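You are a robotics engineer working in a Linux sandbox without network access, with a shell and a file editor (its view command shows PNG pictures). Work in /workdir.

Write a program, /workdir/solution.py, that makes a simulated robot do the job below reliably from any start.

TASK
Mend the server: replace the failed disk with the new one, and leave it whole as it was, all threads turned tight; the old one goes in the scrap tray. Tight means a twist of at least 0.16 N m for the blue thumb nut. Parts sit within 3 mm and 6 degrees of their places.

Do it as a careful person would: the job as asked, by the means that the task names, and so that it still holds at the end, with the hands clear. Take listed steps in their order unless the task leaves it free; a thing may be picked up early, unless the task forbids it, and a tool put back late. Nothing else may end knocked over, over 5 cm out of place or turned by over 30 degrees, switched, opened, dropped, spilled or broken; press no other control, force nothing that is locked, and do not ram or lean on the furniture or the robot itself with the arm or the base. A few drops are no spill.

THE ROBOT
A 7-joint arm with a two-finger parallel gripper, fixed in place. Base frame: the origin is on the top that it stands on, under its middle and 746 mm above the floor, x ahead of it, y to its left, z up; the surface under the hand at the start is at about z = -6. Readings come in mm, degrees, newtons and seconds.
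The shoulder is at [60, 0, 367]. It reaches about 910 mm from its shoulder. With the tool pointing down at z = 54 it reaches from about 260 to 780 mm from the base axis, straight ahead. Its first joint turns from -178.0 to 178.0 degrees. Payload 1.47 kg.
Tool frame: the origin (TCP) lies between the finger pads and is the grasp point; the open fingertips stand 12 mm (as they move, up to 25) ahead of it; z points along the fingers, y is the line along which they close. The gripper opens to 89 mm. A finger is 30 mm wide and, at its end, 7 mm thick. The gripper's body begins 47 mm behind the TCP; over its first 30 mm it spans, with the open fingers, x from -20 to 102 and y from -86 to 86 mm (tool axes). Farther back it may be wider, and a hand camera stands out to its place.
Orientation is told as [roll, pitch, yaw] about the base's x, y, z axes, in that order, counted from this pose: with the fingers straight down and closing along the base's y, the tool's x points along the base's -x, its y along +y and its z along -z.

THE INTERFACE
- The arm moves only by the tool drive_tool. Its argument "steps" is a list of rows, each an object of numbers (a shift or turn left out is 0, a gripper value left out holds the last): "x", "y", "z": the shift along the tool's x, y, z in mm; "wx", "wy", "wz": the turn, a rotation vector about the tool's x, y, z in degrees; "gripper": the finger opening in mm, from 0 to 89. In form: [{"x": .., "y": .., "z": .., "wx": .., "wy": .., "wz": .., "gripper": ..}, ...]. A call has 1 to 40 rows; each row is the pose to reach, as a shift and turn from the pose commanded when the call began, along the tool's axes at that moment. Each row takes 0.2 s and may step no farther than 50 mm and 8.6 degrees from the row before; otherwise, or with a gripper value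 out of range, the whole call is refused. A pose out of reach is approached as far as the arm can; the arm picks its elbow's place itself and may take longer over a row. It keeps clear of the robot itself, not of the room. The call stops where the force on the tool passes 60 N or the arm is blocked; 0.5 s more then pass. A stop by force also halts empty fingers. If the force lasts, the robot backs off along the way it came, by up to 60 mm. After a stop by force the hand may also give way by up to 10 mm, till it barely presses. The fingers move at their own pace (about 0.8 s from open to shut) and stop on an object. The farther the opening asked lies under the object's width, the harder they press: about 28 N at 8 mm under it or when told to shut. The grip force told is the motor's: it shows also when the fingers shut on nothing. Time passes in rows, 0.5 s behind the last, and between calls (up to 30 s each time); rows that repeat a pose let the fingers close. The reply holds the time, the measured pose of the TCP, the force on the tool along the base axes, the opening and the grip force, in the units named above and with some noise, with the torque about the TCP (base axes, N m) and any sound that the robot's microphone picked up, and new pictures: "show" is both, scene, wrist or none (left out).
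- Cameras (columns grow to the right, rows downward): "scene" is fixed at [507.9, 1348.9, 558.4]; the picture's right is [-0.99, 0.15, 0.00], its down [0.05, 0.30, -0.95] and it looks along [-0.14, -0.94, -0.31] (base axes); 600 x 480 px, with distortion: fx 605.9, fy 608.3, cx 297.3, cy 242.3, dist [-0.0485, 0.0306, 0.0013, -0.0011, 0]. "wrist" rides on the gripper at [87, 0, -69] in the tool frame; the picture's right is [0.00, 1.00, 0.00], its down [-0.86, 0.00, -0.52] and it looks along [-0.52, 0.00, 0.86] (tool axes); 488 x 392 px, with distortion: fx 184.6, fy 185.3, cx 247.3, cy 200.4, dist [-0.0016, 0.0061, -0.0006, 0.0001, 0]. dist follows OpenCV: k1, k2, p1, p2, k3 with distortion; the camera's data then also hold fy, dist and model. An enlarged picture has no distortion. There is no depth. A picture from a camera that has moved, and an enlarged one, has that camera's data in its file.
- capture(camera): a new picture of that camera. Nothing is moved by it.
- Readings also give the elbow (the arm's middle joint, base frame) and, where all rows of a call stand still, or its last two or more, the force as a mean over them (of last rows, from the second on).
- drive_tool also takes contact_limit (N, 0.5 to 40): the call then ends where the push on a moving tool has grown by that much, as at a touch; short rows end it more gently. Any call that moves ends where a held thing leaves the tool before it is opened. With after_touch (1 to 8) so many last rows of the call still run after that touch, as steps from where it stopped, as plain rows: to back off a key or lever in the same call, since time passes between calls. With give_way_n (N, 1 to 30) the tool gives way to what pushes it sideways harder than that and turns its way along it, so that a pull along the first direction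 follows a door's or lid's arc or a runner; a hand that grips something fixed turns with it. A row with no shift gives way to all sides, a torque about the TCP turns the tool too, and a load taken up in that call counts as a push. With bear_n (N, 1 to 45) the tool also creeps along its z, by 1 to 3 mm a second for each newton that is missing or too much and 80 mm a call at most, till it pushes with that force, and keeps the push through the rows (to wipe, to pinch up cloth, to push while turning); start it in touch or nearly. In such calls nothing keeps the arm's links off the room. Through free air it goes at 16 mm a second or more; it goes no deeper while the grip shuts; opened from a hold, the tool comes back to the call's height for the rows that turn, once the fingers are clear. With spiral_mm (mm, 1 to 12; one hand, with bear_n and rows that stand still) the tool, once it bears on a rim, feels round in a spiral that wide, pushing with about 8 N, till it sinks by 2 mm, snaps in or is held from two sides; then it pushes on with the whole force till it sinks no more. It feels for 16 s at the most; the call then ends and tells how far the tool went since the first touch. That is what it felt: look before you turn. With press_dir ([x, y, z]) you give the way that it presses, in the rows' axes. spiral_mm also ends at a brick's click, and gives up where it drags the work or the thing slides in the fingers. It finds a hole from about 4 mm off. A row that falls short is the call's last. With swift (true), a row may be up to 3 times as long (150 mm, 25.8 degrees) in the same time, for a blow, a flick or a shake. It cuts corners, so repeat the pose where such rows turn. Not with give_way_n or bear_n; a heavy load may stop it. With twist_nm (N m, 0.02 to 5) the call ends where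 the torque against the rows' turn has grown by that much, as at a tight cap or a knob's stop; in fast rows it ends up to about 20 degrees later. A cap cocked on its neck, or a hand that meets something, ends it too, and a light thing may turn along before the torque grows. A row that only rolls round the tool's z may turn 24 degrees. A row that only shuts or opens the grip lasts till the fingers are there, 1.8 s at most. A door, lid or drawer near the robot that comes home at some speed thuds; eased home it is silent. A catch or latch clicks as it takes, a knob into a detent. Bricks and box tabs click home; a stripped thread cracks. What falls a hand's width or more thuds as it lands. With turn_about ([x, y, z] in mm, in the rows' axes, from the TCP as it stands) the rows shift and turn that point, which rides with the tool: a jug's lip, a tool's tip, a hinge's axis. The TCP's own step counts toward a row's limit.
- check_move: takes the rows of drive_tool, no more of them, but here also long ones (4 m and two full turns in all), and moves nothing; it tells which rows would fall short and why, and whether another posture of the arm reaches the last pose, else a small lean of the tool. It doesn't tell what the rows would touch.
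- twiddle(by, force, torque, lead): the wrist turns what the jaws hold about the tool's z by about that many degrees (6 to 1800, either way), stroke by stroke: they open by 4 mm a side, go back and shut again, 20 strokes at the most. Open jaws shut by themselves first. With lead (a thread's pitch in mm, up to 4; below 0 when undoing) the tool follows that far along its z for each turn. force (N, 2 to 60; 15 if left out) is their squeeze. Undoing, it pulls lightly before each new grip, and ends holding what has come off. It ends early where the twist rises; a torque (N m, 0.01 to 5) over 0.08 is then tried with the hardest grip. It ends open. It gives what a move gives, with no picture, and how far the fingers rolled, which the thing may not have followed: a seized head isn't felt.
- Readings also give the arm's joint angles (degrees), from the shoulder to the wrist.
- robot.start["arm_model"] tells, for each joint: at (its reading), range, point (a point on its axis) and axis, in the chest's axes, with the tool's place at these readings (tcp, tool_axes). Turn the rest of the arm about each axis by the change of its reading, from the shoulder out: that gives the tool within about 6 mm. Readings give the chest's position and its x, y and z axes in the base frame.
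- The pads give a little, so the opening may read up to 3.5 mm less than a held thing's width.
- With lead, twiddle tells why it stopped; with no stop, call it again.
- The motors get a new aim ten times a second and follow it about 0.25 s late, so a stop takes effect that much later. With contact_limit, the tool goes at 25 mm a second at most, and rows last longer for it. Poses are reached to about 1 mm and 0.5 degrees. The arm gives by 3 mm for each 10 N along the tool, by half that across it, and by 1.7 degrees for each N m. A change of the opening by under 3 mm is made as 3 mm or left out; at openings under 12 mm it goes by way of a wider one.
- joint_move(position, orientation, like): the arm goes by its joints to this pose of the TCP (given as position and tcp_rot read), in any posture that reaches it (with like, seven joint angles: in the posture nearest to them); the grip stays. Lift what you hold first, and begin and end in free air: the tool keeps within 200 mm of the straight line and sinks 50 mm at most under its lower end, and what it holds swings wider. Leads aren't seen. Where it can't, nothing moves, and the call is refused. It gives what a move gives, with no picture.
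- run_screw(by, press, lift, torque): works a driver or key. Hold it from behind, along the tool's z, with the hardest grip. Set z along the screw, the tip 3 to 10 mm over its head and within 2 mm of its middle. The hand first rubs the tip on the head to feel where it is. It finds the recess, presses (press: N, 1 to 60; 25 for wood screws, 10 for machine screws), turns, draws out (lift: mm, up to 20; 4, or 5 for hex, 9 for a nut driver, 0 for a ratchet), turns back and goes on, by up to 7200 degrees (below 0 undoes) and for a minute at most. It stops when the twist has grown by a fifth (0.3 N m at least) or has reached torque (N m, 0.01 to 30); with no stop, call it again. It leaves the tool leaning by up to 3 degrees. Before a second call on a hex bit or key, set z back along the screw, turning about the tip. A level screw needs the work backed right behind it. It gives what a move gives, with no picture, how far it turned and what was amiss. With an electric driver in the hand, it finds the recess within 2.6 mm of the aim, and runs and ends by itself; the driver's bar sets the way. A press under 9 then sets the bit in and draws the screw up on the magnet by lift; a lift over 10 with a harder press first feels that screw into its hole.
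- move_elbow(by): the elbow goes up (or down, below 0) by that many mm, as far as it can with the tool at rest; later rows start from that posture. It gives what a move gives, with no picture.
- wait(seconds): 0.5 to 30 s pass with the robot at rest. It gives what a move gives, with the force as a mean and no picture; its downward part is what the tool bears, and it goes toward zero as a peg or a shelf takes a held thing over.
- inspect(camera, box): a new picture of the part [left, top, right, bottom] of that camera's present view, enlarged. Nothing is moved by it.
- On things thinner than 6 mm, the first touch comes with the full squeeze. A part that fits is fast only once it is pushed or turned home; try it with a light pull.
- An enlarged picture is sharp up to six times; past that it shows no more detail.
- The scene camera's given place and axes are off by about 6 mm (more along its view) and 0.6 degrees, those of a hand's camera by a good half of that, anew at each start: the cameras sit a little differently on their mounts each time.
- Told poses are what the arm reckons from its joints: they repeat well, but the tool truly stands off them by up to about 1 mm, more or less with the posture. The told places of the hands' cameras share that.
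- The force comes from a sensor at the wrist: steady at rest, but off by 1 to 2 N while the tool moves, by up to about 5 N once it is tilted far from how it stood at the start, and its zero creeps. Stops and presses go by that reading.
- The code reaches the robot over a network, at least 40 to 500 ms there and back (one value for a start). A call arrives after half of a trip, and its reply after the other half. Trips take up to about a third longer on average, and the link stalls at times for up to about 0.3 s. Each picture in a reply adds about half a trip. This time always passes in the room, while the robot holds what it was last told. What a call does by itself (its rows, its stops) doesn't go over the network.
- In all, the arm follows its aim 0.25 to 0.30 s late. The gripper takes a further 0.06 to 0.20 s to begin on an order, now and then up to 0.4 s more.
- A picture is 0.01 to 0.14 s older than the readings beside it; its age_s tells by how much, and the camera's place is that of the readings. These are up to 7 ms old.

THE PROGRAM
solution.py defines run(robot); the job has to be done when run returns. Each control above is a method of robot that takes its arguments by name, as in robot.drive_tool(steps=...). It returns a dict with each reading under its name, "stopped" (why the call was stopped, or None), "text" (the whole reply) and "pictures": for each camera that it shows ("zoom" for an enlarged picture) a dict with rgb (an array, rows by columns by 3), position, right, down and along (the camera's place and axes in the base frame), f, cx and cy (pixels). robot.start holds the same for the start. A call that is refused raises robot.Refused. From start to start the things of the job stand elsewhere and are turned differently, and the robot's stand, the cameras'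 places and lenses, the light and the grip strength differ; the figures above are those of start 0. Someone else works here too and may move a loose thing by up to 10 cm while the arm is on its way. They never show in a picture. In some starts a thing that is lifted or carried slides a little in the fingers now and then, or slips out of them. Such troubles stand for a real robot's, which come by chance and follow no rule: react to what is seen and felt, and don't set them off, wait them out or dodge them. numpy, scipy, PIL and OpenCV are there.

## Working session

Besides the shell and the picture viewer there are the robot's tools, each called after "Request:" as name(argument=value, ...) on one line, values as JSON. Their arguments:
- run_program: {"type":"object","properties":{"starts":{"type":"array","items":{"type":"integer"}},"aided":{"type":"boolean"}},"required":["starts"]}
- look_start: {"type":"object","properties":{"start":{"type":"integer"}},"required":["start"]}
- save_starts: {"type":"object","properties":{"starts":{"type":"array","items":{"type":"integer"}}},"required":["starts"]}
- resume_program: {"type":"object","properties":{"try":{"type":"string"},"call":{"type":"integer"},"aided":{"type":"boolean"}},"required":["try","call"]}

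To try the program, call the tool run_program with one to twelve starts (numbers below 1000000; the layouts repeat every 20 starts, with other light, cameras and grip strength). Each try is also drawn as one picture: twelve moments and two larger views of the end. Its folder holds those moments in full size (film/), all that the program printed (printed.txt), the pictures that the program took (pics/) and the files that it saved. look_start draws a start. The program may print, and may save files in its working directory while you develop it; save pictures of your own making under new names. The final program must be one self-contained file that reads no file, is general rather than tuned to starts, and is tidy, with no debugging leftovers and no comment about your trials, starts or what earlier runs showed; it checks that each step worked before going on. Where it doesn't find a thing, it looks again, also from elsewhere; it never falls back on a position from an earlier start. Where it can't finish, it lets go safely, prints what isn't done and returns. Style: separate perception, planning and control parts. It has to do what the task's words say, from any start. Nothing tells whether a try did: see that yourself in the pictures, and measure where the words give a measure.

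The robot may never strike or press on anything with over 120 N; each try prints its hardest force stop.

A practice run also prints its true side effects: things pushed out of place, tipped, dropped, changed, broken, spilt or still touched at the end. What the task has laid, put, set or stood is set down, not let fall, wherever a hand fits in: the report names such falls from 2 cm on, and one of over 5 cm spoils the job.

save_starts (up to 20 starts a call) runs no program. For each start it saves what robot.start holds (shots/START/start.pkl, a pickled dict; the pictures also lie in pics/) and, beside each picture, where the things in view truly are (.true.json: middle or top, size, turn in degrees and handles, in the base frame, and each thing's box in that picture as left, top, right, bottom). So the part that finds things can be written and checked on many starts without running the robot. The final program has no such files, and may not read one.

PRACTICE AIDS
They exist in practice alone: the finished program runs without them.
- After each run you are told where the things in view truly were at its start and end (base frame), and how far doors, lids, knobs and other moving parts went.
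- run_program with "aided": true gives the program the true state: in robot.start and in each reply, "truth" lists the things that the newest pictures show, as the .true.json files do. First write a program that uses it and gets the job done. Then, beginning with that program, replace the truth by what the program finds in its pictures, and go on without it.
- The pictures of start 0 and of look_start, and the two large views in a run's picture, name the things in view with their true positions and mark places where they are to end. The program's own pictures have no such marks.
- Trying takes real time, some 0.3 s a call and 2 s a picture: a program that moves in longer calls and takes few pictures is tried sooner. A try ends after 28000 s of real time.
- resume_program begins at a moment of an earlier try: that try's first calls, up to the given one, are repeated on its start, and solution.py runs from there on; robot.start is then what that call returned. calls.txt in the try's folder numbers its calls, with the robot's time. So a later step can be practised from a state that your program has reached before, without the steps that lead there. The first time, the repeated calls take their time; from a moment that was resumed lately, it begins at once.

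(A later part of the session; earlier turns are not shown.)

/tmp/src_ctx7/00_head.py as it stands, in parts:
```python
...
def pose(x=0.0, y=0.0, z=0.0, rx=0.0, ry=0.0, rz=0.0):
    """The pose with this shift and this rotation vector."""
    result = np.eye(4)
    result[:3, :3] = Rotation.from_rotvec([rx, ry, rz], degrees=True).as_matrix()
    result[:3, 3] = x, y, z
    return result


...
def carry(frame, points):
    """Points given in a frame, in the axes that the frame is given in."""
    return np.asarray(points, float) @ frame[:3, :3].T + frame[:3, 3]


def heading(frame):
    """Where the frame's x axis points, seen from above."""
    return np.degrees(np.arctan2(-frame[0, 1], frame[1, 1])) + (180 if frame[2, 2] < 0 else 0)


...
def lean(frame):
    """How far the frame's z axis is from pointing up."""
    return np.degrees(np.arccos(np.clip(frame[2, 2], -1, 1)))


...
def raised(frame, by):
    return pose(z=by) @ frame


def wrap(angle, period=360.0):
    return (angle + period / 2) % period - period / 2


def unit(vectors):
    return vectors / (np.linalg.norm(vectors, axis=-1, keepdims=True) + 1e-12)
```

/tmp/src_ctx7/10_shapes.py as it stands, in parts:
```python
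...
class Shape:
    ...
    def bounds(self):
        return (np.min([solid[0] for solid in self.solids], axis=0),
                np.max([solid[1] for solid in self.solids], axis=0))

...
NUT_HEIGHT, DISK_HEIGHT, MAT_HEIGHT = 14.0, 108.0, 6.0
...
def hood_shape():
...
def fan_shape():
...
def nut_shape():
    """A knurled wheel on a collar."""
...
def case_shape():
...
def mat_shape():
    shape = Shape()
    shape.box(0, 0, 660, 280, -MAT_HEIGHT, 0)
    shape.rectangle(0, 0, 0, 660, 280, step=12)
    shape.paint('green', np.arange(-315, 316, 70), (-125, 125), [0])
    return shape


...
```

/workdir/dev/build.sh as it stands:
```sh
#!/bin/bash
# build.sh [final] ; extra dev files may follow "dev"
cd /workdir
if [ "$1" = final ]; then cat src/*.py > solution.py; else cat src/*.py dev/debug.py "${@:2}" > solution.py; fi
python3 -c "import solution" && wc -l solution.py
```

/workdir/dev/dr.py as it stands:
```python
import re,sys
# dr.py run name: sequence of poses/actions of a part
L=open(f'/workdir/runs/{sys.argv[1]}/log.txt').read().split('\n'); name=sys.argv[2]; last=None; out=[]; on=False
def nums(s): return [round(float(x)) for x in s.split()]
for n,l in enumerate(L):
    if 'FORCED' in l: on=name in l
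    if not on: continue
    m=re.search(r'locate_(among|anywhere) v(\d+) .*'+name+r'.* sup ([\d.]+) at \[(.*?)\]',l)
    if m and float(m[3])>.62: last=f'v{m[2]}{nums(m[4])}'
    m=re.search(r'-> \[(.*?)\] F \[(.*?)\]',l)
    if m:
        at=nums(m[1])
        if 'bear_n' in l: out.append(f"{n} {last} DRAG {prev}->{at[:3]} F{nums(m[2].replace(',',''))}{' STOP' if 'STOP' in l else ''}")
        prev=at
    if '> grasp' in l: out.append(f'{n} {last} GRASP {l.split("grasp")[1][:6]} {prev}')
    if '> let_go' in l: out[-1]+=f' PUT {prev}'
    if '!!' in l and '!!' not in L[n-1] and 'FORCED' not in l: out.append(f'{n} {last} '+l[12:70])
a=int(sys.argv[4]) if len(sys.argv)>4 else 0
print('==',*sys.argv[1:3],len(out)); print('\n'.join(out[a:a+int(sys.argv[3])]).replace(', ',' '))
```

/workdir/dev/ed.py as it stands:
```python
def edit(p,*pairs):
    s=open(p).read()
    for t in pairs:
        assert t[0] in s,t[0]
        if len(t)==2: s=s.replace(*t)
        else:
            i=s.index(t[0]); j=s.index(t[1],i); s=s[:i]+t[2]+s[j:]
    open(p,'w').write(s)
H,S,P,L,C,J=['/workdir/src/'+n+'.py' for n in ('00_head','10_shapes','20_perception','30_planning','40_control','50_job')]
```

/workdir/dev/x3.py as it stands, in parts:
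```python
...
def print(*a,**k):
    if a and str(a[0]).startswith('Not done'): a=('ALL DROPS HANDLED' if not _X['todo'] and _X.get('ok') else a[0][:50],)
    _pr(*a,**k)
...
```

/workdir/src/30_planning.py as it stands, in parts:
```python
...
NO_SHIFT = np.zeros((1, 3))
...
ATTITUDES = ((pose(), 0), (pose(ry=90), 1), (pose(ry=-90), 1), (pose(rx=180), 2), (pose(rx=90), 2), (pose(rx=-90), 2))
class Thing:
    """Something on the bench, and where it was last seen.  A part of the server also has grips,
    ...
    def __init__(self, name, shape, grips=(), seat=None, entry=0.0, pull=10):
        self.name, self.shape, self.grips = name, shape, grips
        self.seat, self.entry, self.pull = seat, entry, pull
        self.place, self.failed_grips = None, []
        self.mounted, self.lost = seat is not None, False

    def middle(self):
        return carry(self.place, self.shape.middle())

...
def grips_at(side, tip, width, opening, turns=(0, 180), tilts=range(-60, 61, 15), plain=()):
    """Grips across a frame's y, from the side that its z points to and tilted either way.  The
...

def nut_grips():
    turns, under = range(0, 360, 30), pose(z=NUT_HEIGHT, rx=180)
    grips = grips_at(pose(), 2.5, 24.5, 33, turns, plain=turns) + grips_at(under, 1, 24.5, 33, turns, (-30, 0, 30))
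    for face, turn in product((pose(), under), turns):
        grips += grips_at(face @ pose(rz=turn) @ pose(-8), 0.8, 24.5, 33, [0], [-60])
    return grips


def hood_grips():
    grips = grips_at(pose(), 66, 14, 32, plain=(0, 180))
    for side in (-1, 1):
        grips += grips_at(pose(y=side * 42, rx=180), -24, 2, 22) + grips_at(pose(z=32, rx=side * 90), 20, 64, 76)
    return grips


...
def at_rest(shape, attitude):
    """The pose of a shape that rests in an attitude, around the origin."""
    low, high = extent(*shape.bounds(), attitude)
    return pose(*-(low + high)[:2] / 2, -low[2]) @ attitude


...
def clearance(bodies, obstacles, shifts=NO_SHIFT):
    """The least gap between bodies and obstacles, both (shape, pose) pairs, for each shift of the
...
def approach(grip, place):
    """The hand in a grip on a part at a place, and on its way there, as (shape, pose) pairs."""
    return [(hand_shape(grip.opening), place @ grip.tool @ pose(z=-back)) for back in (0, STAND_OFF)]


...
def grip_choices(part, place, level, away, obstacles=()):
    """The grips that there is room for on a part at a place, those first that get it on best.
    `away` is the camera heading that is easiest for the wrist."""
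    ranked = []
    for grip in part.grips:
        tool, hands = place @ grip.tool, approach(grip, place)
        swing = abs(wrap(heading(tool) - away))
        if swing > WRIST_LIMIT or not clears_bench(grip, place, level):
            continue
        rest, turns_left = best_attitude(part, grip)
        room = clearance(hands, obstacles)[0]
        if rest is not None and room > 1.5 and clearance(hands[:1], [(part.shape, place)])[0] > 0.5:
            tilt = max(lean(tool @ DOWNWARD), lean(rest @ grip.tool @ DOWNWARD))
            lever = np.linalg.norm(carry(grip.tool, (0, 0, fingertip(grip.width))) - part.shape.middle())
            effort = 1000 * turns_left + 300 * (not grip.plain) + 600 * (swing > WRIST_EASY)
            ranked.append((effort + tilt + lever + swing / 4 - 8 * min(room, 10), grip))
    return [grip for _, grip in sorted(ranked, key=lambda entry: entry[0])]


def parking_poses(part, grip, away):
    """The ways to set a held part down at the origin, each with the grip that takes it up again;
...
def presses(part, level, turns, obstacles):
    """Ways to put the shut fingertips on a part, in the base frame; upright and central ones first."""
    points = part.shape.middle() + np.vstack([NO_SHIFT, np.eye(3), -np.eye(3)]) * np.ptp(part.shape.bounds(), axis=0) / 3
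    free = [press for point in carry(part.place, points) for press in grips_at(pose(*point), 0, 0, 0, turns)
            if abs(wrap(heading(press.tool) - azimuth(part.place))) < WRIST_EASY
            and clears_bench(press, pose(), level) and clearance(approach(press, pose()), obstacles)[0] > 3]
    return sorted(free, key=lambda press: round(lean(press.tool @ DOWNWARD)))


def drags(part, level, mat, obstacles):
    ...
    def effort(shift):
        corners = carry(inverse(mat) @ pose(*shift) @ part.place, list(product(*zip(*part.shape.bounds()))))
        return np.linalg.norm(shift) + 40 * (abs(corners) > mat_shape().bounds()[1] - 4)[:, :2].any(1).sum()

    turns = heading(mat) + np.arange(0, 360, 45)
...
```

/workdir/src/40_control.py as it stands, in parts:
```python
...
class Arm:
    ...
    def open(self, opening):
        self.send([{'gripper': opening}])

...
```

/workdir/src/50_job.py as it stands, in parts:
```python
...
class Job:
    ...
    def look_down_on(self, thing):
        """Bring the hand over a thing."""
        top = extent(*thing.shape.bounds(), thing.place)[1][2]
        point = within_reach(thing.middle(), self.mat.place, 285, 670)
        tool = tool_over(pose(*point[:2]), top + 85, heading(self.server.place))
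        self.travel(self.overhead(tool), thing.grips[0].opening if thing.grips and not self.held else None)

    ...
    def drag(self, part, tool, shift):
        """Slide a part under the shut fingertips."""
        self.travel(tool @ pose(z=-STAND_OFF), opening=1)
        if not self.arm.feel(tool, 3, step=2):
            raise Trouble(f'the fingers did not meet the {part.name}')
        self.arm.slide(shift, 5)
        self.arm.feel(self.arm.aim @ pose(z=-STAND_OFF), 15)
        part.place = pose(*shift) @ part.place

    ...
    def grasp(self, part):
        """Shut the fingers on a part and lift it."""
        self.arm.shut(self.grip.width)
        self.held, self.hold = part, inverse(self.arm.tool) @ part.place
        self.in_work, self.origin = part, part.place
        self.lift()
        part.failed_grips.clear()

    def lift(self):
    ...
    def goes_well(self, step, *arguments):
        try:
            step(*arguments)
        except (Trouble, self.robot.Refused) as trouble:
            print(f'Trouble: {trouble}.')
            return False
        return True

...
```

Request:
run_program(starts=[1,6], aided=true)

```text
start 1: the program ran to its end; ended at 54 s after 20 calls; force stops 0; side effects: none; picture: runs/030_start1/film.png
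truly, at the start (base frame, mm): silver hood middle [400.0, -339.0, 122.0], turned -77.0 degrees; new disk middle [415.0, -489.0, 52.0], turned -77.0 degrees; blue thumb nut middle [386.0, -282.0, 153.0], turned -77.0 degrees; blue thumb nut middle [413.0, -395.0, 153.0], turned -77.0 degrees; scrap tray top [449.0, -589.0, 2.0], turned -77.0 degrees; server leaflet middle [668.0, -217.0, 124.0], turned -81.0 degrees; server case middle [400.0, -339.0, 78.0], turned -77.0 degrees; small green work tray middle [409.0, -337.0, 9.0], turned -77.0 degrees
truly, at the end (base frame, mm): silver hood middle [400.0, -339.0, 122.0], turned -77.0 degrees; new disk middle [415.0, -489.0, 52.0], turned -77.0 degrees; blue thumb nut middle [386.0, -282.0, 153.0], turned -77.0 degrees; blue thumb nut middle [413.0, -395.0, 153.0], turned -77.0 degrees; scrap tray top [449.0, -589.0, 2.0], turned -77.0 degrees; server case middle [400.0, -339.0, 78.0], turned -77.0 degrees; small green work tray middle [409.0, -337.0, 9.0], turned -77.0 degrees; server leaflet middle [668.0, -217.0, 124.0], turned -81.0 degrees; scrap tray middle [449.0, -589.0, 13.0], turned -77.0 degrees
[-40.0, -13.1, 2.0, 165.2, -124.6, 40.0, 154.0] [48.8, 11.3, 664.0]
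[46.1, -60.7, -132.5, 91.1, -141.4, -30.3, 68.0] [-100.8, -223.1, 479.0]
Trouble: the arm fell short of its aim.
time_s: 52.8
position: [400.2, -338.7, 282.5]
tcp_rot: [0.1, 0.0, 135.0]
force: [0.0, 0.1, 0.1]
torque: [-0.01, 0.0, 0.0]
grip_width: 88.8
finger_force: 0.0
joint angles: [-42.3, 4.7, -2.5, 119.1, 0.1, 56.3, 0.1]
elbow: [114.9, -53.1, 655.0]
chest position: [0.0, -0.3, 367.0]
chest axes: [[1.0, 0.0, 0.0], [0.0, 1.0, 0.0], [0.0, 0.0, 1.0]]
[-42.3, 4.7, -2.5, 119.1, 0.1, 56.3, 0.1] [114.9, -53.1, 655.0]
The server is mended.
t 54.0

start 6: the program ran to its end; ended at 60 s after 24 calls; force stops 0; side effects: none; picture: runs/030_start6/film.png
truly, at the start (base frame, mm): silver hood middle [492.0, -103.0, 126.0], turned -177.0 degrees; new disk middle [341.0, -90.0, 55.0], turned -177.0 degrees; blue thumb nut middle [550.0, -100.0, 158.0], turned 107.0 degrees; blue thumb nut middle [434.0, -106.0, 158.0], turned 89.0 degrees
truly, at the end (base frame, mm): silver hood middle [492.0, -103.0, 126.0], turned -177.0 degrees; new disk middle [341.0, -90.0, 55.0], turned -177.0 degrees; blue thumb nut middle [550.0, -100.0, 158.0], turned 107.0 degrees; blue thumb nut middle [434.0, -106.0, 158.0], turned 89.0 degrees; scrap tray top [237.0, -106.0, 5.0], turned -177.0 degrees; server case middle [492.0, -103.0, 81.0], turned -177.0 degrees; small green work tray middle [492.0, -113.0, 12.0], turned -177.0 degrees; server leaflet middle [517.0, -383.0, 128.0], turned -179.0 degrees; scrap tray middle [237.0, -106.0, 16.0], turned -177.0 degrees
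[1.8, -44.0, -62.6, 177.5, 11.1, 1.7, -73.1] [-124.0, -53.1, 595.1]
[151.5, -30.0, -124.0, 133.8, 58.1, -37.9, -56.3] [231.9, -43.9, 606.1]
time_s: 58.9
position: [491.2, -102.9, 285.3]
tcp_rot: [0.0, 0.1, 166.3]
force: [0.3, -0.2, -0.1]
torque: [0.04, 0.06, 0.01]
grip_width: 88.8
finger_force: 0.1
joint angles: [-9.8, -2.3, -3.6, 126.7, -0.2, 55.5, 0.4]
elbow: [99.8, -10.0, 662.0]
chest position: [-0.2, -0.0, 367.0]
chest axes: [[1.0, 0.0, 0.0], [0.0, 1.0, 0.0], [0.0, 0.0, 1.0]]
[-9.8, -2.3, -3.6, 126.7, -0.2, 55.5, 0.4] [99.8, -10.0, 662.0]
The server is mended.
t 60.2
```

```bash
cd /workdir; for s in 0 3 5; do python3 dev/dr.py 029_start$s second 4 | cut -c1-200; grep "GRIP second" runs/029_start$s/log.txt | head -3 | cut -c1-200;  done; grep -B3 "drag Trouble('the arm fell" runs/029_start*/log.txt | grep send | head -6 | cut -c1-260; cat dev/t21.py
```

```text
== 029_start0 second 3
216 v040[-22 -34 148 36 0] make_room Trouble('there is no way to grip the second thum
240 v042[-22 -34 148 36 0] make_room Trouble('there is no way to grip the second thum
264 v044[-22 -34 148 36 0] make_room Trouble('there is no way to grip the second thum
  400.1   GRIP second thumb nut None [-22.1 -34.5 148.   36.4   0.1]
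  400.1   GRIP second thumb nut None [-22.1 -34.5 148.   36.4   0.1]
  400.1   GRIP second thumb nut None [-22.1 -34.5 148.   36.4   0.1]
== 029_start3 second 3
264 v047[-34 -12 160 32 90] make_room Trouble('there is no way to grip the second thum
288 v049[-34 -12 160 32 90] make_room Trouble('there is no way to grip the second thum
312 v051[-34 -12 160 32 90] make_room Trouble('there is no way to grip the second thum
  512.4   GRIP second thumb nut None [-33.7 -11.9 160.2  31.7  89.9]
  512.4   GRIP second thumb nut None [-33.7 -11.9 160.2  31.7  89.9]
  512.4   GRIP second thumb nut None [-33.7 -11.9 160.2  31.7  89.9]
== 029_start5 second 5
223 v039[58 -62 14 -170 179] make_room Trouble('there is no way to grip the second thum
247 v041[58 -62 15 -170 179] make_room Trouble('there is no way to grip the second thum
271 v043[58 -62 15 -170 180] make_room Trouble('there is no way to grip the second thum
292 v043[58 -62 15 -170 180] GRASP  hood [0 0 175 0 180] PUT [178 73 91 0 180]
  427.1   GRIP second thumb nut None [  57.5  -61.7   14.1 -169.8  179.4]
  427.1   GRIP second thumb nut None [  57.5  -61.7   14.1 -169.8  179.4]
  427.1   GRIP second thumb nut None [  57.5  -61.7   14.1 -169.8  179.4]
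runs/029_start3/log.txt-  237.7     send 26 {'z': 50.0} {'contact_limit': 3} -> [ 195.6   -8.4   46.4 -134.9  179.7] F [0.3, -0.3, 0.3] Tz 0.0 g 0.0 j -1 62 -25 74 29 50 107 STOP 24: touch 
runs/029_start3/log.txt-  240.3     send 9 {'x': 18.0} {'bear_n': 5, 'press_dir': [-0.0017453283658983095, 0.005235955856592643, 0.9999847691815928], 'contact_limit': 20} -> [ 185.   -22.5   49.4 -135.   179.3] F [0.8, -1.3, 6.9] Tz -0.01 g 0.0 j -1 60 -26 78 
runs/029_start3/log.txt-  243.3     send 11 {'z': -50.0} {'contact_limit': 15} -> [ 181.8  -20.7   93.4 -135.   179.7] F [0.3, 0.0, 0.3] Tz -0.01 g 0.0 j 0 54 -27 80 28 52 106  
exec(open('/workdir/dev/lib.py').read())
sh=nut_shape()
for r in records('runs/027_start12'):
    if 'nut' in r['name'] and r['meta']['n'] in (10,11,12,13,20,21,22,23,25):
        v=rview(r); a=refine([v],sh,r['pose'],LOOSE); b=refine([v],sh,r['pose']@sh.aliases[0],LOOSE)
        print(r['meta']['n'],'%.2f %.2f %.2f'%(r['support'],a.support,b.support),(b.pose-r['server'])[2,3].round(1))
        if r['meta']['n']==22: groups(v,sh,b.pose)
p=Thing('n',sh,nut_grips())
for att,_ in ATTITUDES[:4]:
    place=at_rest(sh,att); t=time.time(); G=grip_choices(p,place,0,0)
    for g in G[:1]:
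        rest,n=best_attitude(p,g); print(lean(att),len(G),(place@g.tool)[:3,2],'->',lean(rest),(rest@g.tool)[:3,2],[undersides(approach(g,q)[:1]).round(1) for q in (place,rest)],'%.2fs'%(time.time()-t))
```

```bash
cd /workdir; sed -n 200,217p runs/029_start0/log.txt | cut -c1-200; cat dev/lib.py | head -40
```

```text
  381.0     locate_anywhere v036 second thumb nut sup 0.96 at [-22.4 -34.4 154.7  36.4   0.3] 13.3s
  396.4     send 6 {'x': -5.8, 'y': -163.7, 'z': -0.3, 'wx': 0.6, 'wy': -3.4, 'wz': -21.6}  -> [ -0.5   0.7 329.9 -11.6 179.9] F [0.4, 0.1, -0.2] Tz -0.01 g 88.5 j -19 -9 59 121 8 64 -7  
  398.6     send 1 {'UNTWIST': 1.0}  -> [ -0.5   1.2 330.2 -11.6 179.8] F [0.1, 0.3, -0.2] Tz -0.01 g 88.5 j 42 -5 1 122 0 63 0  
  400.1     send 4 {'x': -14.4, 'y': 39.0, 'z': 83.6, 'wz': -11.6}  -> [-22.6 -34.2 245.7   0.1 179.6] F [-0.2, 0.4, 0.2] Tz -0.01 g 32.8 j 39 -1 -2 132 0 49 -17  
  400.1     locate_among v039 second thumb nut sup 0.95 at [-22.  -34.5 147.9  36.4   0.1] d [ 0.32 -0.25  0.13 -0.   -0.   -0.  ] 0.2s
  400.1  > pick_up second thumb nut
  400.1  > reach_for second thumb nut
  400.1  > find second thumb nut
  400.1     locate_among v040 second thumb nut sup 0.99 at [-22.1 -34.5 148.   36.4   0.1] d [-0.05  0.02  0.1  -0.   -0.   -0.  ] 0.2s
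  400.1   GRIP second thumb nut None [-22.1 -34.5 148.   36.4   0.1]
  400.1  > make_room second thumb nut
  400.1 check every row is in reach
  400.1   GRIP first thumb nut w24.5 plain at [ 0.  0. 26.] z [ 0.  0. -1.] x [-1.  0.  0.] [171.4  -6.5   0.1 180.    0.1]
  400.1   GRIP second thumb nut None [-22.1 -34.5 148.   36.4   0.1]
  400.1   GRIP second thumb nut None [-22.1 -34.5 148.   36.4   0.1]
  400.1  > choose_drag second thumb nut
  400.1  > choose_drag second thumb nut
  400.1  !! make_room Trouble('there is no way to grip the second thumb nut')
import glob,pickle,sys,time
for _f in sorted(glob.glob('/workdir/src/[0-3]*.py')): exec(compile(open(_f).read(),_f,'exec'))
np.set_printoptions(suppress=True,precision=2,linewidth=170)
def load(f,mount=np.eye(4)):
    d=pickle.load(open(f,'rb')); T=np.eye(4); T[:3,:3]=d['R']; T[:3,3]=d['p']
    v=View(d['pic'],mount,[(hand_shape(d['grip']),T)]); v.tool=T; v.raw=d['pic']['rgb']; v.truth=d.get('truth'); return v
def draw(v,items,k=2,gamma=0.7):
    im=(255*(v.raw[:,:,::-1]/255.)**gamma).astype('u1'); im=cv2.resize(im,None,fx=k,fy=k,interpolation=cv2.INTER_CUBIC)
    for shape,place in items:
        e=v.visible_edges(shape,place)
        if not len(e): continue
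        px,n,s=v.trace(e,place); m=match_edges(v,e,place,0.6); err=misfit(v,m,inverse(v.camera)@place)
        for p,q,w,r in zip(px,n,m.weights,err):
            t=q[::-1]*(1,-1)*1.5; a=((p-t+.5)*k-.5)*16; b=((p+t+.5)*k-.5)*16
            cv2.line(im,tuple(a.astype(int)),tuple(b.astype(int)),(0,255,0) if w>0 and abs(r)<.45 else (0,0,255),1,cv2.LINE_AA,4)
    return im
def sheet(ims,n,f='/workdir/pics/a.png'):
    h=max(i.shape[0] for i in ims); w=max(i.shape[1] for i in ims)
    ims=[cv2.copyMakeBorder(i,0,h-i.shape[0],0,w-i.shape[1],0) for i in ims]
    while len(ims)%n: ims.append(0*ims[0])
    cv2.imwrite(f,np.vstack([np.hstack(ims[i:i+n]) for i in range(0,len(ims),n)]))
_add=Shape.add
def _add2(self,points,along,inward,change):
    self.groups=getattr(self,'groups',[])+[(len(self.edges),len(self.edges)+len(points))]; _add(self,points,along,inward,change)
Shape.add=_add2
def groups(v,shape,place,reach=1.0):
    for a,b in shape.groups:
        e=shape.edges[a:b].copy(); mid=e[:,:3].mean(0); r=np.linalg.norm(e[0,:3]-mid)
        if not e[:,6:9].any():
            lo,hi=shape.bounds(); e[:,6:9]=unit(((lo+hi)/2-e[:,:3])*(1,1,0))
        e=e[v.shows(shape,place,e[:,:3])]
        if len(e)<3: continue
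        m=match_edges(v,e,place,reach); err=misfit(v,m,inverse(v.camera)@place); ok=m.weights>0
        print('     ',mid.round(1),'r%.1f'%r,len(e),'found %.2f'%ok.mean(),'outward %.2f +- %.2f'%(np.median(err[ok]),err[ok].std()) if ok.any() else '')
def records(run):
    out=[]
    with open(run+'/fits.pkl','rb') as f:
        while True:
            try: out.append(pickle.load(f)); out[-1]['run']=run
            except EOFError: return out
```

```bash
cd /workdir; cat > dev/t22.py <<'EOF'
exec(open('/workdir/dev/lib.py').read())
p=Thing('n',nut_shape(),nut_grips())
obs={'case':(case_shape(),pose()),'hood':(hood_shape(),pose(z=84)),'fan':(fan_shape(),pose(z=132))}
pl=pose(-22.1,-34.5,148,rz=36)
g=p.grips[4]; print(g)
for k,o in obs.items(): print(k,clearance(approach(g,pl),[o]))
print(len(grip_choices(p,pl,0,0,list(obs.values()))))
print(len(grip_choices(p,pl@pose(rx=.1),0,0,list(obs.values()))))
EOF
python3 dev/t22.py
```

```text
Grip(tool=array([[ 1. ,  0. ,  0. ,  0. ],
       [ 0. , -1. , -0. ,  0. ],
       [ 0. ,  0. , -1. , 26.5],
       [ 0. ,  0. ,  0. ,  1. ]]), width=24.5, opening=33, plain=True)
case [15.95]
hood [-0.]
fan [4.5]
0
0
```

```bash
cd /workdir; cat > /tmp/e2.py <<'EOF'
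exec(open('/workdir/dev/ed.py').read())
edit(L,("def nut_grips():","def hood_grips():",'''def nut_grips():
    grips = grips_at(pose(z=NUT_HEIGHT / 2, ry=90), -6, NUT_HEIGHT, 26, (90, 270))
    for flip, turn in product((0, 1), range(0, 360, 30)):
        side = pose(z=NUT_HEIGHT * flip, rx=180 * flip) @ pose(rz=turn)
        grips += grips_at(side, 2.5, 24.5, 33, [0], (-30, 0, 30), plain=() if flip else [0])
        for shift, tip, tilts in ((7, 2.5, (0, 20, 40)), (-7, 2.5, (0, -20, -40)), (-8, 0.8, [-60])):
            grips += grips_at(side @ pose(shift), tip, 24.5, 33, [0], tilts)
    return grips


'''),
("""        if rest is not None and room > 1.5 and clearance(hands[:1], [(part.shape, place)])[0] > 0.5:
""","""        fits = not part.shape.period or clearance(hands[:1], [(part.shape, place)])[0] > 0.5
        if rest is not None and room > 1.5 and fits:
"""),
("self.place, self.failed_grips = None, []","self.place, self.failed_grips, self.drags_tried = None, [], []"),
("""Short ones come first, those over the mat's rim last.\"\"\"""","""Short ones come first, those tried or over the mat's rim last.\"\"\""""),
("""        return np.linalg.norm(shift) + 40 * (abs(corners) > mat_shape().bounds()[1] - 4)[:, :2].any(1).sum()
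""","""        outside = (abs(corners) > mat_shape().bounds()[1] - 4)[:, :2].any(1).sum()
        return np.linalg.norm(shift) + 40 * outside + 60 * sum(unit(shift) @ way > 0.9 for way in part.drags_tried)
"""),
("""    points = part.shape.middle() + np.vstack([NO_SHIFT, np.eye(3), -np.eye(3)]) * np.ptp(part.shape.bounds(), axis=0) / 3
""","""    size = np.ptp(part.shape.bounds(), axis=0)
    points = part.shape.middle() + np.vstack([NO_SHIFT, np.diag(size), -np.diag(size)]) / 3
"""))
edit(J,('''        """Slide a part under the shut fingertips."""
''','''        """Slide a part under the shut fingertips."""
        part.drags_tried.append(unit(shift))
'''),("        part.failed_grips.clear()\n","        part.failed_grips, part.drags_tried = [], []\n"),
('''        """Bring the hand over a thing."""
''','''        """Bring the hand over a thing."""
        self.goes_well(self.straighten)
'''))
EOF
python3 /tmp/e2.py; cat > dev/t22.py <<'EOF'
exec(open('/workdir/dev/lib.py').read())
p=Thing('n',nut_shape(),nut_grips()); print(len(p.grips))
obs=[(case_shape(),pose()),(hood_shape(),pose(z=84)),(fan_shape(),pose(z=132))]
rng=np.random.default_rng(0)
for name,lev,X,Y in (('hood',148,(-70,70),(-40,40)),('mat',0,(-130,130),(-100,100))):
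  for att,_ in (ATTITUDES[0],ATTITUDES[2],ATTITUDES[3]):
    n=0;bad=[];t=time.time()
    while n<40:
        pl=pose(rng.uniform(*X),rng.uniform(*Y),lev,rz=rng.uniform(0,360))@at_rest(p.shape,att)
        if clearance([(p.shape,raised(pl,.1))],obs)[0]<=0 or (not lev and abs(pl[0,3])<80 and abs(pl[1,3])<50): continue
        n+=1
        if not grip_choices(p,pl,0,0,obs): bad.append([*carry(pl,p.shape.middle())[:2].round().astype(int).tolist(),int(heading(pl))])
    print(name,lean(att),len(bad),str(bad[:8]).replace(' ',''),'%.2f'%((time.time()-t)/40))
for att,_ in ATTITUDES[2:4]:
    pl=at_rest(p.shape,att)
    for k in range(3):
        g=grip_choices(p,pl,0,30)[0]; print(round(lean(pl)),round(wrap(heading(pl@g.tool))),g.plain,g.width,end=' | ')
        if g.plain: break
        pl=parking_poses(p,g,0)[0][0]
    print()
EOF
OMP_NUM_THREADS=1 python3 dev/t22.py
```

```text
258
hood 0.0 0 [] 0.18
hood 89.99999999999999 14 [[-3,25,-142],[-11,30,31],[29,23,-72],[-25,24,81],[34,28,50],[28,-16,-83],[-21,-26,141],[40,5,80]] 0.13
hood 180.0 0 [] 0.22
mat 0.0 1 [[17,-62,-84]] 0.16
mat 89.99999999999999 7 [[13,-65,139],[-85,65,-114],[98,1,136],[93,-9,45],[95,4,-92],[26,-70,131],[93,-6,121]] 0.06
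mat 180.0 1 [[-41,65,163]] 0.19
90 -180 False 24.5 | 0 30 True 24.5 | 
180 0 False 24.5 | 90 90 False 24.5 | 0 30 True 24.5 | 
```

```bash
cd /workdir; cat > /tmp/e3.py <<'EOF'
exec(open('/workdir/dev/ed.py').read())
edit(L,("grips_at(pose(z=NUT_HEIGHT / 2, ry=90), -6, NUT_HEIGHT, 26, (90, 270))","grips_at(pose(z=8.5, ry=90), 6.3, 11, 26, (90, 270))"))
EOF
python3 /tmp/e3.py; OMP_NUM_THREADS=1 python3 dev/t22.py; OMP_NUM_THREADS=1 python3 dev/t15.py 2>&1 | tail -22 | cut -c1-170; dev/build.sh dev dev/x4.py
```

```text
258
hood 0.0 0 [] 0.18
hood 89.99999999999999 0 [] 0.12
hood 180.0 0 [] 0.21
mat 0.0 1 [[17,-62,-84]] 0.16
mat 89.99999999999999 7 [[13,-65,139],[-85,65,-114],[98,1,136],[93,-9,45],[95,4,-92],[26,-70,131],[93,-6,121]] 0.06
mat 180.0 1 [[-41,65,163]] 0.20
90 -180 False 24.5 | 0 30 True 24.5 | 
180 0 False 24.5 | 90 90 False 24.5 | 0 30 True 24.5 | 
(np.float64(472.0), np.float64(-136.0)) [142. 110.]h-180l0 [190. 110.]h-180l0 [   0. -193.]h-180l0 [ 208. -193.]h-180l0 [ 136. -281.]h-180l0 [True, True, True, True, True
(np.float64(-422.0), np.float64(-311.0)) [-162.  -74.]h-45l0 [-218.    6.]h-45l0 [-178.   94.]h0l0 [   0. -193.]h0l0 [158. 110.]h0l0 [True, True, True, True, True, True] 
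(np.float64(499.0), np.float64(-164.0)) [  -0. -185.]h-135l0 [142. 110.]h-180l0 [-120. -193.]h-180l0 [ 112. -193.]h-180l0 [  16. -281.]h-180l0 [True, True, True, True, Tr
(np.float64(502.0), np.float64(-133.0)) [142. 110.]h-180l0 [190. 110.]h-180l0 [   0. -193.]h-180l0 [ 208. -193.]h-180l0 [ 136. -281.]h-180l0 [True, True, True, True, True
(np.float64(-467.0), np.float64(-185.0)) [-210.   70.]h-45l0 [-154.  -74.]h-45l0 [   0. -193.]h0l0 [ 168. -193.]h0l0 [158. 110.]h0l0 [True, True, True, True, True, True] 
(np.float64(505.0), np.float64(-259.0)) [  -0. -185.]h-135l0 [ -72. -185.]h-135l0 [ 120. -193.]h-180l0 [ -48. -273.]h-180l0 [142. 110.]h-180l0 [True, True, True, True, Tr
(np.float64(487.0), np.float64(-126.0)) [142. 110.]h-180l0 [190. 110.]h-180l0 [   0. -193.]h-180l0 [ 208. -193.]h-180l0 [ 136. -281.]h-180l0 [True, True, True, True, True
(np.float64(-439.0), np.float64(-243.0)) [-218.    6.]h-45l0 [-210.   78.]h-45l0 [   0. -193.]h0l0 [ 168. -193.]h0l0 [-146.  -90.]h0l0 [True, True, True, True, True, True
(np.float64(-459.0), np.float64(-235.0)) [-162.  -74.]h-45l0 [-218.    6.]h-45l0 [-178.   94.]h0l0 [   0. -193.]h0l0 [158. 110.]h0l0 [True, True, True, True, True, True] 
(np.float64(399.0), np.float64(-263.0)) [-178.    6.]h-135l0 [-178.  -66.]h-135l0 [   0. -193.]h-180l0 [-168. -193.]h-180l0 [142. 110.]h-180l0 [True, True, True, True, Tr
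(np.float64(472.0), np.float64(-234.0)) [   0. -185.]h-135l0 [ -72. -185.]h-135l0 [ 120. -193.]h-180l0 [-120. -249.]h-180l0 [142. 110.]h-180l0 [True, True, True, True, Tr
(np.float64(398.0), np.float64(-255.0)) [-178.    6.]h-135l0 [-178.  -66.]h-135l0 [   0. -193.]h-180l0 [-168. -193.]h-180l0 [142. 110.]h-180l0 [True, True, True, True, Tr
(np.float64(498.0), np.float64(-144.0)) [142. 110.]h-180l0 [190. 110.]h-180l0 [   0. -193.]h-180l0 [ 208. -193.]h-180l0 [ 136. -281.]h-180l0 [True, True, True, True, True
(np.float64(-425.0), np.float64(-313.0)) [-162.  -74.]h-45l0 [-218.    6.]h-45l0 [-178.   94.]h0l0 [   0. -193.]h0l0 [158. 110.]h0l0 [True, True, True, True, True, True] 
(np.float64(-471.0), np.float64(-84.0)) [-146.   94.]h0l0 [-146.  -90.]h0l0 [   0. -193.]h0l0 [ 168. -193.]h0l0 [158. 110.]h0l0 [True, True, True, True, True, True] 3.2s
(np.float64(500.0), np.float64(-146.0)) [142. 110.]h-180l0 [190. 110.]h-180l0 [   0. -193.]h-180l0 [ 208. -193.]h-180l0 [ 136. -281.]h-180l0 [True, True, True, True, True
(np.float64(486.0), np.float64(-133.0)) [142. 110.]h-180l0 [190. 110.]h-180l0 [   0. -193.]h-180l0 [ 208. -193.]h-180l0 [ 136. -281.]h-180l0 [True, True, True, True, True
(np.float64(424.0), np.float64(-266.0)) [-178.  -66.]h-135l0 [   0. -185.]h-135l0 [-120. -193.]h-180l0 [ 112. -193.]h-180l0 [142. 110.]h-180l0 [True, True, True, True, Tr
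(np.float64(450.0), np.float64(-120.0)) [-170.  -10.]h-180l0 [-170.  -74.]h-180l0 [-170.   62.]h-180l0 [   0. -193.]h-180l0 [142. 110.]h-180l0 [True, True, True, True, Tr
(np.float64(384.0), np.float64(-269.0)) [-178.    6.]h-135l0 [-178.  -66.]h-135l0 [-170.   86.]h-180l0 [   0. -193.]h-180l0 [142. 110.]h-180l0 [False, True, True, True, T
2142 solution.py
```

Request:
run_program(starts=[0,1,3,4,5,6,8,9], aided=true)

```text
start 0: the program ran to its end; ended at 1471 s after 606 calls; force stops 0; side effects: none; picture: runs/031_start0/film.png
truly, at the start (base frame, mm): silver hood middle [389.0, 300.0, 124.0], turned -126.0 degrees; new disk middle [284.0, 191.0, 54.0], turned -126.0 degrees; blue thumb nut middle [423.0, 347.0, 157.0], turned 155.0 degrees; blue thumb nut middle [354.0, 253.0, 156.0], turned -91.0 degrees; scrap tray top [230.0, 100.0, 4.0], turned -126.0 degrees; server case middle [389.0, 300.0, 80.0], turned -126.0 degrees; small green work tray middle [397.0, 294.0, 11.0], turned -126.0 degrees
truly, at the end (base frame, mm): yellow clamp bar middle [394.0, 121.0, 5.0], turned -126.0 degrees; twin fan deck middle [454.0, 513.0, 7.0], turned -126.0 degrees; silver hood middle [571.0, 389.0, 40.0], turned -126.0 degrees; good disk middle [410.0, 329.0, 68.0], turned -126.0 degrees; good disk middle [395.0, 309.0, 68.0], turned -126.0 degrees; new disk middle [284.0, 191.0, 54.0], turned -126.0 degrees; good disk middle [367.0, 271.0, 68.0], turned -126.0 degrees; blue thumb nut middle [209.0, 380.0, 5.0], turned 143.0 degrees; blue thumb nut middle [499.0, 440.0, 7.0], turned 138.0 degrees; failed disk middle [381.0, 290.0, 68.0], turned -126.0 degrees; scrap tray top [230.0, 100.0, 4.0], turned -126.0 degrees; server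 leaflet middle [617.0, 139.0, 126.0], turned -128.0 degrees; server case middle [388.0, 300.0, 80.0], turned -126.0 degrees; scrap tray middle [230.0, 100.0, 15.0], turned -126.0 degrees; small green work tray middle [396.0, 294.0, 11.0], turned -126.0 degrees
Trouble: FORCED first thumb nut.
Trouble: stopped in row 4: the held thing left the tool.
Trouble: FORCED second thumb nut.
Trouble: something is in the way of the second thumb nut.
Trouble: something is in the way of the second thumb nut.
Trouble: stopped in row 6: the held thing left the tool.
GIVEN UP second thumb nut
Trouble: FORCED fan deck.
Trouble: the fingers did not meet the fan deck.
Trouble: the fingers met something on their way to the fan deck.
Trouble: FORCED clamp bar.
The server is mended.
t 1470.9

start 1: the program ran to its end; ended at 1674 s after 765 calls; force stops 0; side effects: none; picture: runs/031_start1/film.png
truly, at the start (base frame, mm): silver hood middle [400.0, -339.0, 122.0], turned -77.0 degrees; new disk middle [415.0, -489.0, 52.0], turned -77.0 degrees; blue thumb nut middle [386.0, -282.0, 153.0], turned -77.0 degrees; blue thumb nut middle [413.0, -395.0, 153.0], turned -77.0 degrees; scrap tray top [449.0, -589.0, 2.0], turned -77.0 degrees; server leaflet middle [668.0, -217.0, 124.0], turned -81.0 degrees; server case middle [400.0, -339.0, 78.0], turned -77.0 degrees; small green work tray middle [409.0, -337.0, 9.0], turned -77.0 degrees
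truly, at the end (base frame, mm): yellow clamp bar middle [546.0, -474.0, 3.0], turned -77.0 degrees; twin fan deck middle [457.0, -175.0, 5.0], turned -77.0 degrees; silver hood middle [173.0, -633.0, 32.0], turned -77.0 degrees; good disk middle [391.0, -304.0, 66.0], turned -77.0 degrees; good disk middle [397.0, -327.0, 66.0], turned -77.0 degrees; new disk middle [415.0, -490.0, 52.0], turned -77.0 degrees; good disk middle [408.0, -374.0, 66.0], turned -77.0 degrees; blue thumb nut middle [266.0, -203.0, 5.0], turned -80.0 degrees; blue thumb nut middle [355.0, -125.0, 5.0], turned 22.0 degrees; failed disk middle [402.0, -351.0, 66.0], turned -77.0 degrees; scrap tray top [449.0, -589.0, 2.0], turned -77.0 degrees; scrap tray middle [449.0, -589.0, 13.0], turned -77.0 degrees; server case middle [400.0, -339.0, 78.0], turned -77.0 degrees; small green work tray middle [409.0, -337.0, 9.0], turned -77.0 degrees; server leaflet middle [668.0, -217.0, 124.0], turned -81.0 degrees
Trouble: FORCED first thumb nut.
Trouble: the fingers are 18 mm apart, not 24.
Trouble: stopped in row 4: the held thing left the tool.
Trouble: stopped in row 11: the held thing left the tool.
GIVEN UP first thumb nut
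Trouble: FORCED second thumb nut.
Trouble: the fingers met something on their way to the second thumb nut.
Trouble: something is in the way of the second thumb nut.
Trouble: FORCED fan deck.
Trouble: FORCED clamp bar.
Trouble: the fingers did not meet the clamp bar.
The server is mended.
t 1673.7

start 3: the program ran to its end; ended at 1320 s after 569 calls; force stops 0; side effects: none; picture: runs/031_start3/film.png
truly, at the start (base frame, mm): silver hood middle [488.0, -177.0, 127.0], turned 175.0 degrees; new disk middle [341.0, -144.0, 57.0], turned 175.0 degrees; blue thumb nut middle [546.0, -183.0, 159.0], turned 175.0 degrees; blue thumb nut middle [430.0, -172.0, 159.0], turned 175.0 degrees; scrap tray top [235.0, -144.0, 7.0], turned 175.0 degrees; server case middle [488.0, -177.0, 83.0], turned 175.0 degrees
truly, at the end (base frame, mm): yellow clamp bar middle [437.0, -65.0, 8.0], turned 176.0 degrees; twin fan deck middle [719.0, -125.0, 10.0], turned 175.0 degrees; silver hood middle [506.0, 14.0, 37.0], turned 175.0 degrees; good disk middle [524.0, -181.0, 71.0], turned 175.0 degrees; good disk middle [500.0, -178.0, 71.0], turned 175.0 degrees; new disk middle [341.0, -144.0, 57.0], turned 174.0 degrees; good disk middle [452.0, -174.0, 71.0], turned 175.0 degrees; blue thumb nut middle [659.0, -184.0, 10.0], turned -163.0 degrees; blue thumb nut middle [644.0, -255.0, 10.0], turned 138.0 degrees; failed disk middle [476.0, -176.0, 71.0], turned 175.0 degrees; scrap tray top [235.0, -144.0, 7.0], turned 175.0 degrees; server case middle [488.0, -177.0, 83.0], turned 175.0 degrees; scrap tray middle [235.0, -144.0, 18.0], turned 175.0 degrees; small green work tray middle [487.0, -187.0, 14.0], turned 175.0 degrees
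Trouble: FORCED first thumb nut.
Trouble: FORCED second thumb nut.
Trouble: FORCED fan deck.
Trouble: FORCED clamp bar.
Trouble: the fingers met something on their way to the clamp bar.
Trouble: the fingers met something on their way to the clamp bar.
Trouble: the fingers met something on their way to the clamp bar.
GIVEN UP clamp bar
The server is mended.
t 1319.7

start 4: the program ran to its end; ended at 893 s after 405 calls; force stops 0; side effects: nas fans is still touched; picture: runs/031_start4/film.png
truly, at the start (base frame, mm): silver hood middle [401.0, -303.0, 128.0], turned -59.0 degrees; new disk middle [462.0, -442.0, 57.0], turned -59.0 degrees; blue thumb nut middle [371.0, -254.0, 159.0], turned -59.0 degrees; blue thumb nut middle [431.0, -353.0, 159.0], turned -59.0 degrees; scrap tray top [525.0, -526.0, 7.0], turned -59.0 degrees; server case middle [401.0, -303.0, 83.0], turned -59.0 degrees; small green work tray middle [410.0, -298.0, 14.0], turned -59.0 degrees
truly, at the end (base frame, mm): yellow clamp bar middle [400.0, -304.0, 130.0], turned -58.0 degrees; twin fan deck middle [332.0, -605.0, 11.0], turned -13.0 degrees; silver hood middle [237.0, -403.0, 37.0], turned -58.0 degrees; good disk middle [382.0, -273.0, 71.0], turned -58.0 degrees; good disk middle [394.0, -294.0, 71.0], turned -58.0 degrees; new disk middle [462.0, -442.0, 57.0], turned -59.0 degrees; good disk middle [419.0, -334.0, 71.0], turned -58.0 degrees; failed disk middle [407.0, -314.0, 71.0], turned -58.0 degrees; scrap tray top [525.0, -527.0, 7.0], turned -59.0 degrees; scrap tray middle [525.0, -527.0, 18.0], turned -59.0 degrees; server case middle [401.0, -304.0, 83.0], turned -58.0 degrees; small green work tray middle [410.0, -298.0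, 14.0], turned -59.0 degrees
Trouble: FORCED first thumb nut.
Trouble: FORCED second thumb nut.
Trouble: FORCED fan deck.
Trouble: the arm fell short of its aim.
Trouble: the arm fell short of its aim.
Trouble: the arm fell short of its aim.
GIVEN UP fan deck
Trouble: the arm fell short of its aim.
Trouble: the arm fell short of its aim.
Not done: take off the fan deck; take off the clamp bar.
t 892.7

start 5: the program ran to its end; ended at 2664 s after 868 calls; force stops 0; side effects: none; picture: runs/031_start5/film.png
truly, at the start (base frame, mm): silver hood middle [538.0, -179.0, 125.0], turned -171.0 degrees; new disk middle [387.0, -182.0, 54.0], turned -171.0 degrees; blue thumb nut middle [595.0, -170.0, 157.0], turned -110.0 degrees; blue thumb nut middle [481.0, -188.0, 157.0], turned 46.0 degrees; scrap tray top [285.0, -208.0, 4.0], turned -171.0 degrees; server case middle [538.0, -179.0, 80.0], turned -171.0 degrees; scrap tray middle [285.0, -208.0, 15.0], turned -171.0 degrees
truly, at the end (base frame, mm): yellow clamp bar middle [518.0, -283.0, 5.0], turned 166.0 degrees; twin fan deck middle [499.0, -90.0, 7.0], turned -172.0 degrees; silver hood middle [704.0, -81.0, 40.0], turned -171.0 degrees; good disk middle [574.0, -174.0, 68.0], turned -171.0 degrees; good disk middle [550.0, -177.0, 68.0], turned -171.0 degrees; new disk middle [387.0, -182.0, 54.0], turned -171.0 degrees; good disk middle [503.0, -185.0, 68.0], turned -171.0 degrees; blue thumb nut middle [557.0, -273.0, 13.0], turned -119.0 degrees; blue thumb nut middle [716.0, -160.0, 7.0], turned 99.0 degrees; failed disk middle [526.0, -181.0, 68.0], turned -171.0 degrees; server leaflet middle [653.0, -469.0, 127.0], turned -176.0 degrees; server case middle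 [538.0, -179.0, 80.0], turned -171.0 degrees; small green work tray middle [540.0, -189.0, 11.0], turned -171.0 degrees; scrap tray middle [285.0, -208.0, 15.0], turned -171.0 degrees
Trouble: FORCED first thumb nut.
Trouble: the arm fell short of its aim.
Trouble: the arm fell short of its aim.
Trouble: the arm fell short of its aim.
Trouble: the arm fell short of its aim.
Trouble: the arm fell short of its aim.
Trouble: the arm fell short of its aim.
Trouble: FORCED second thumb nut.
Trouble: there is no way to grip the second thumb nut.
Trouble: there is no way to grip the second thumb nut.
Trouble: there is no way to grip the second thumb nut.
GIVEN UP second thumb nut
Trouble: FORCED fan deck.
Trouble: the fan deck does not stay in its place.
Trouble: the fan deck does not stay in its place.
Trouble: the fan deck does not stay in its place.
GIVEN UP fan deck
Trouble: FORCED clamp bar.
Trouble: the fingers met something on their way to the clamp bar.
Trouble: the fingers met something on their way to the clamp bar.
Trouble: the fingers met something on their way to the clamp bar.
GIVEN UP clamp bar
The server is mended.
t 2663.6

start 6: the program ran to its end; ended at 2573 s after 948 calls; force stops 0; side effects: none; picture: runs/031_start6/film.png
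truly, at the start (base frame, mm): silver hood middle [492.0, -103.0, 126.0], turned -177.0 degrees; new disk middle [341.0, -90.0, 55.0], turned -177.0 degrees; blue thumb nut middle [550.0, -100.0, 158.0], turned 107.0 degrees; blue thumb nut middle [434.0, -106.0, 158.0], turned 89.0 degrees
truly, at the end (base frame, mm): yellow clamp bar middle [440.0, -25.0, 6.0], turned -177.0 degrees; twin fan deck middle [482.0, 89.0, 2.0], turned -177.0 degrees; silver hood middle [666.0, -21.0, 41.0], turned -177.0 degrees; good disk middle [528.0, -101.0, 69.0], turned -177.0 degrees; good disk middle [504.0, -102.0, 69.0], turned -177.0 degrees; new disk middle [341.0, -91.0, 55.0], turned -177.0 degrees; good disk middle [456.0, -105.0, 69.0], turned -177.0 degrees; blue thumb nut middle [674.0, -172.0, 8.0], turned -126.0 degrees; blue thumb nut middle [662.0, -102.0, 8.0], turned -20.0 degrees; failed disk middle [480.0, -103.0, 69.0], turned -177.0 degrees; scrap tray top [237.0, -106.0, 5.0], turned -177.0 degrees; server case middle [492.0, -103.0, 81.0], turned -177.0 degrees; small green work tray middle [492.0, -113.0, 12.0], turned -177.0 degrees; scrap tray middle [237.0, -106.0, 16.0], turned -177.0 degrees
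Trouble: FORCED first thumb nut.
Trouble: FORCED second thumb nut.
Trouble: FORCED fan deck.
Trouble: FORCED clamp bar.
Trouble: the clamp bar does not stay in its place.
Trouble: the clamp bar does not stay in its place.
Trouble: the clamp bar does not stay in its place.
GIVEN UP clamp bar
The server is mended.
t 2572.8

start 8: the program ran to its end; ended at 2137 s after 854 calls; force stops 0; side effects: none; picture: runs/031_start8/film.png
truly, at the start (base frame, mm): silver hood middle [436.0, -275.0, 127.0], turned -59.0 degrees; new disk middle [495.0, -414.0, 56.0], turned -59.0 degrees; blue thumb nut middle [406.0, -225.0, 158.0], turned -59.0 degrees; blue thumb nut middle [465.0, -325.0, 158.0], turned -59.0 degrees; scrap tray top [557.0, -499.0, 6.0], turned -59.0 degrees; server case middle [436.0, -275.0, 82.0], turned -59.0 degrees; small green work tray middle [444.0, -270.0, 13.0], turned -59.0 degrees; scrap tray middle [557.0, -499.0, 17.0], turned -59.0 degrees; server leaflet middle [654.0, -43.0, 129.0], turned -61.0 degrees
truly, at the end (base frame, mm): yellow clamp bar middle [285.0, -194.0, 7.0], turned 120.0 degrees; twin fan deck middle [534.0, -272.0, 9.0], turned -66.0 degrees; silver hood middle [270.0, -373.0, 36.0], turned -60.0 degrees; good disk middle [418.0, -244.0, 70.0], turned -59.0 degrees; good disk middle [430.0, -265.0, 70.0], turned -59.0 degrees; new disk middle [495.0, -414.0, 56.0], turned -59.0 degrees; good disk middle [454.0, -306.0, 70.0], turned -59.0 degrees; blue thumb nut middle [333.0, -84.0, 9.0], turned -73.0 degrees; blue thumb nut middle [423.0, -49.0, 9.0], turned 6.0 degrees; failed disk middle [442.0, -285.0, 70.0], turned -59.0 degrees; scrap tray top [557.0, -500.0, 6.0], turned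 -59.0 degrees; server case middle [436.0, -275.0, 82.0], turned -59.0 degrees; small green work tray middle [445.0, -270.0, 13.0], turned -59.0 degrees; server leaflet middle [654.0, -43.0, 129.0], turned -61.0 degrees
Trouble: FORCED first thumb nut.
Trouble: FORCED second thumb nut.
Trouble: FORCED fan deck.
Trouble: the fan deck does not stay in its place.
Trouble: the fan deck does not stay in its place.
Trouble: the fan deck does not stay in its place.
GIVEN UP fan deck
Trouble: FORCED clamp bar.
The server is mended.
t 2136.6

start 9: the program ran to its end; ended at 3357 s after 1319 calls; force stops 0; side effects: none; picture: runs/031_start9/film.png
truly, at the start (base frame, mm): silver hood middle [395.0, -269.0, 130.0], turned 180.0 degrees; new disk middle [246.0, -247.0, 59.0], turned 180.0 degrees; blue thumb nut middle [453.0, -269.0, 161.0], turned 180.0 degrees; blue thumb nut middle [337.0, -268.0, 161.0], turned -90.0 degrees
truly, at the end (base frame, mm): yellow clamp bar middle [438.0, -350.0, 24.0], turned -162.0 degrees; twin fan deck middle [424.0, -348.0, 12.0], turned 179.0 degrees; silver hood middle [574.0, -196.0, 46.0], turned 180.0 degrees; good disk middle [431.0, -269.0, 73.0], turned 180.0 degrees; good disk middle [407.0, -269.0, 73.0], turned 180.0 degrees; new disk middle [246.0, -247.0, 59.0], turned 180.0 degrees; good disk middle [359.0, -268.0, 73.0], turned 180.0 degrees; blue thumb nut middle [548.0, -363.0, 12.0], turned -37.0 degrees; blue thumb nut middle [573.0, -275.0, 12.0], turned -21.0 degrees; failed disk middle [383.0, -269.0, 73.0], turned 180.0 degrees; scrap tray top [141.0, -257.0, 9.0], turned 180.0 degrees; server case middle [395.0, -269.0, 85.0], turned 180.0 degrees; server leaflet middle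 [372.0, -577.0, 132.0], turned 179.0 degrees; small green work tray middle [395.0, -279.0, 16.0], turned 180.0 degrees; scrap tray middle [141.0, -257.0, 20.0], turned 180.0 degrees
Trouble: FORCED first thumb nut.
Trouble: the fingers met something on their way to the first thumb nut.
Trouble: stopped in row 7: the held thing left the tool.
Trouble: FORCED second thumb nut.
Trouble: FORCED fan deck.
Trouble: the fan deck does not stay in its place.
Trouble: the fan deck does not stay in its place.
Trouble: the fan deck does not stay in its place.
GIVEN UP fan deck
Trouble: FORCED clamp bar.
Trouble: the clamp bar does not stay in its place.
Trouble: the clamp bar does not stay in its place.
Trouble: the fingers did not meet the clamp bar.
GIVEN UP clamp bar
The server is mended.
t 3357.2
```

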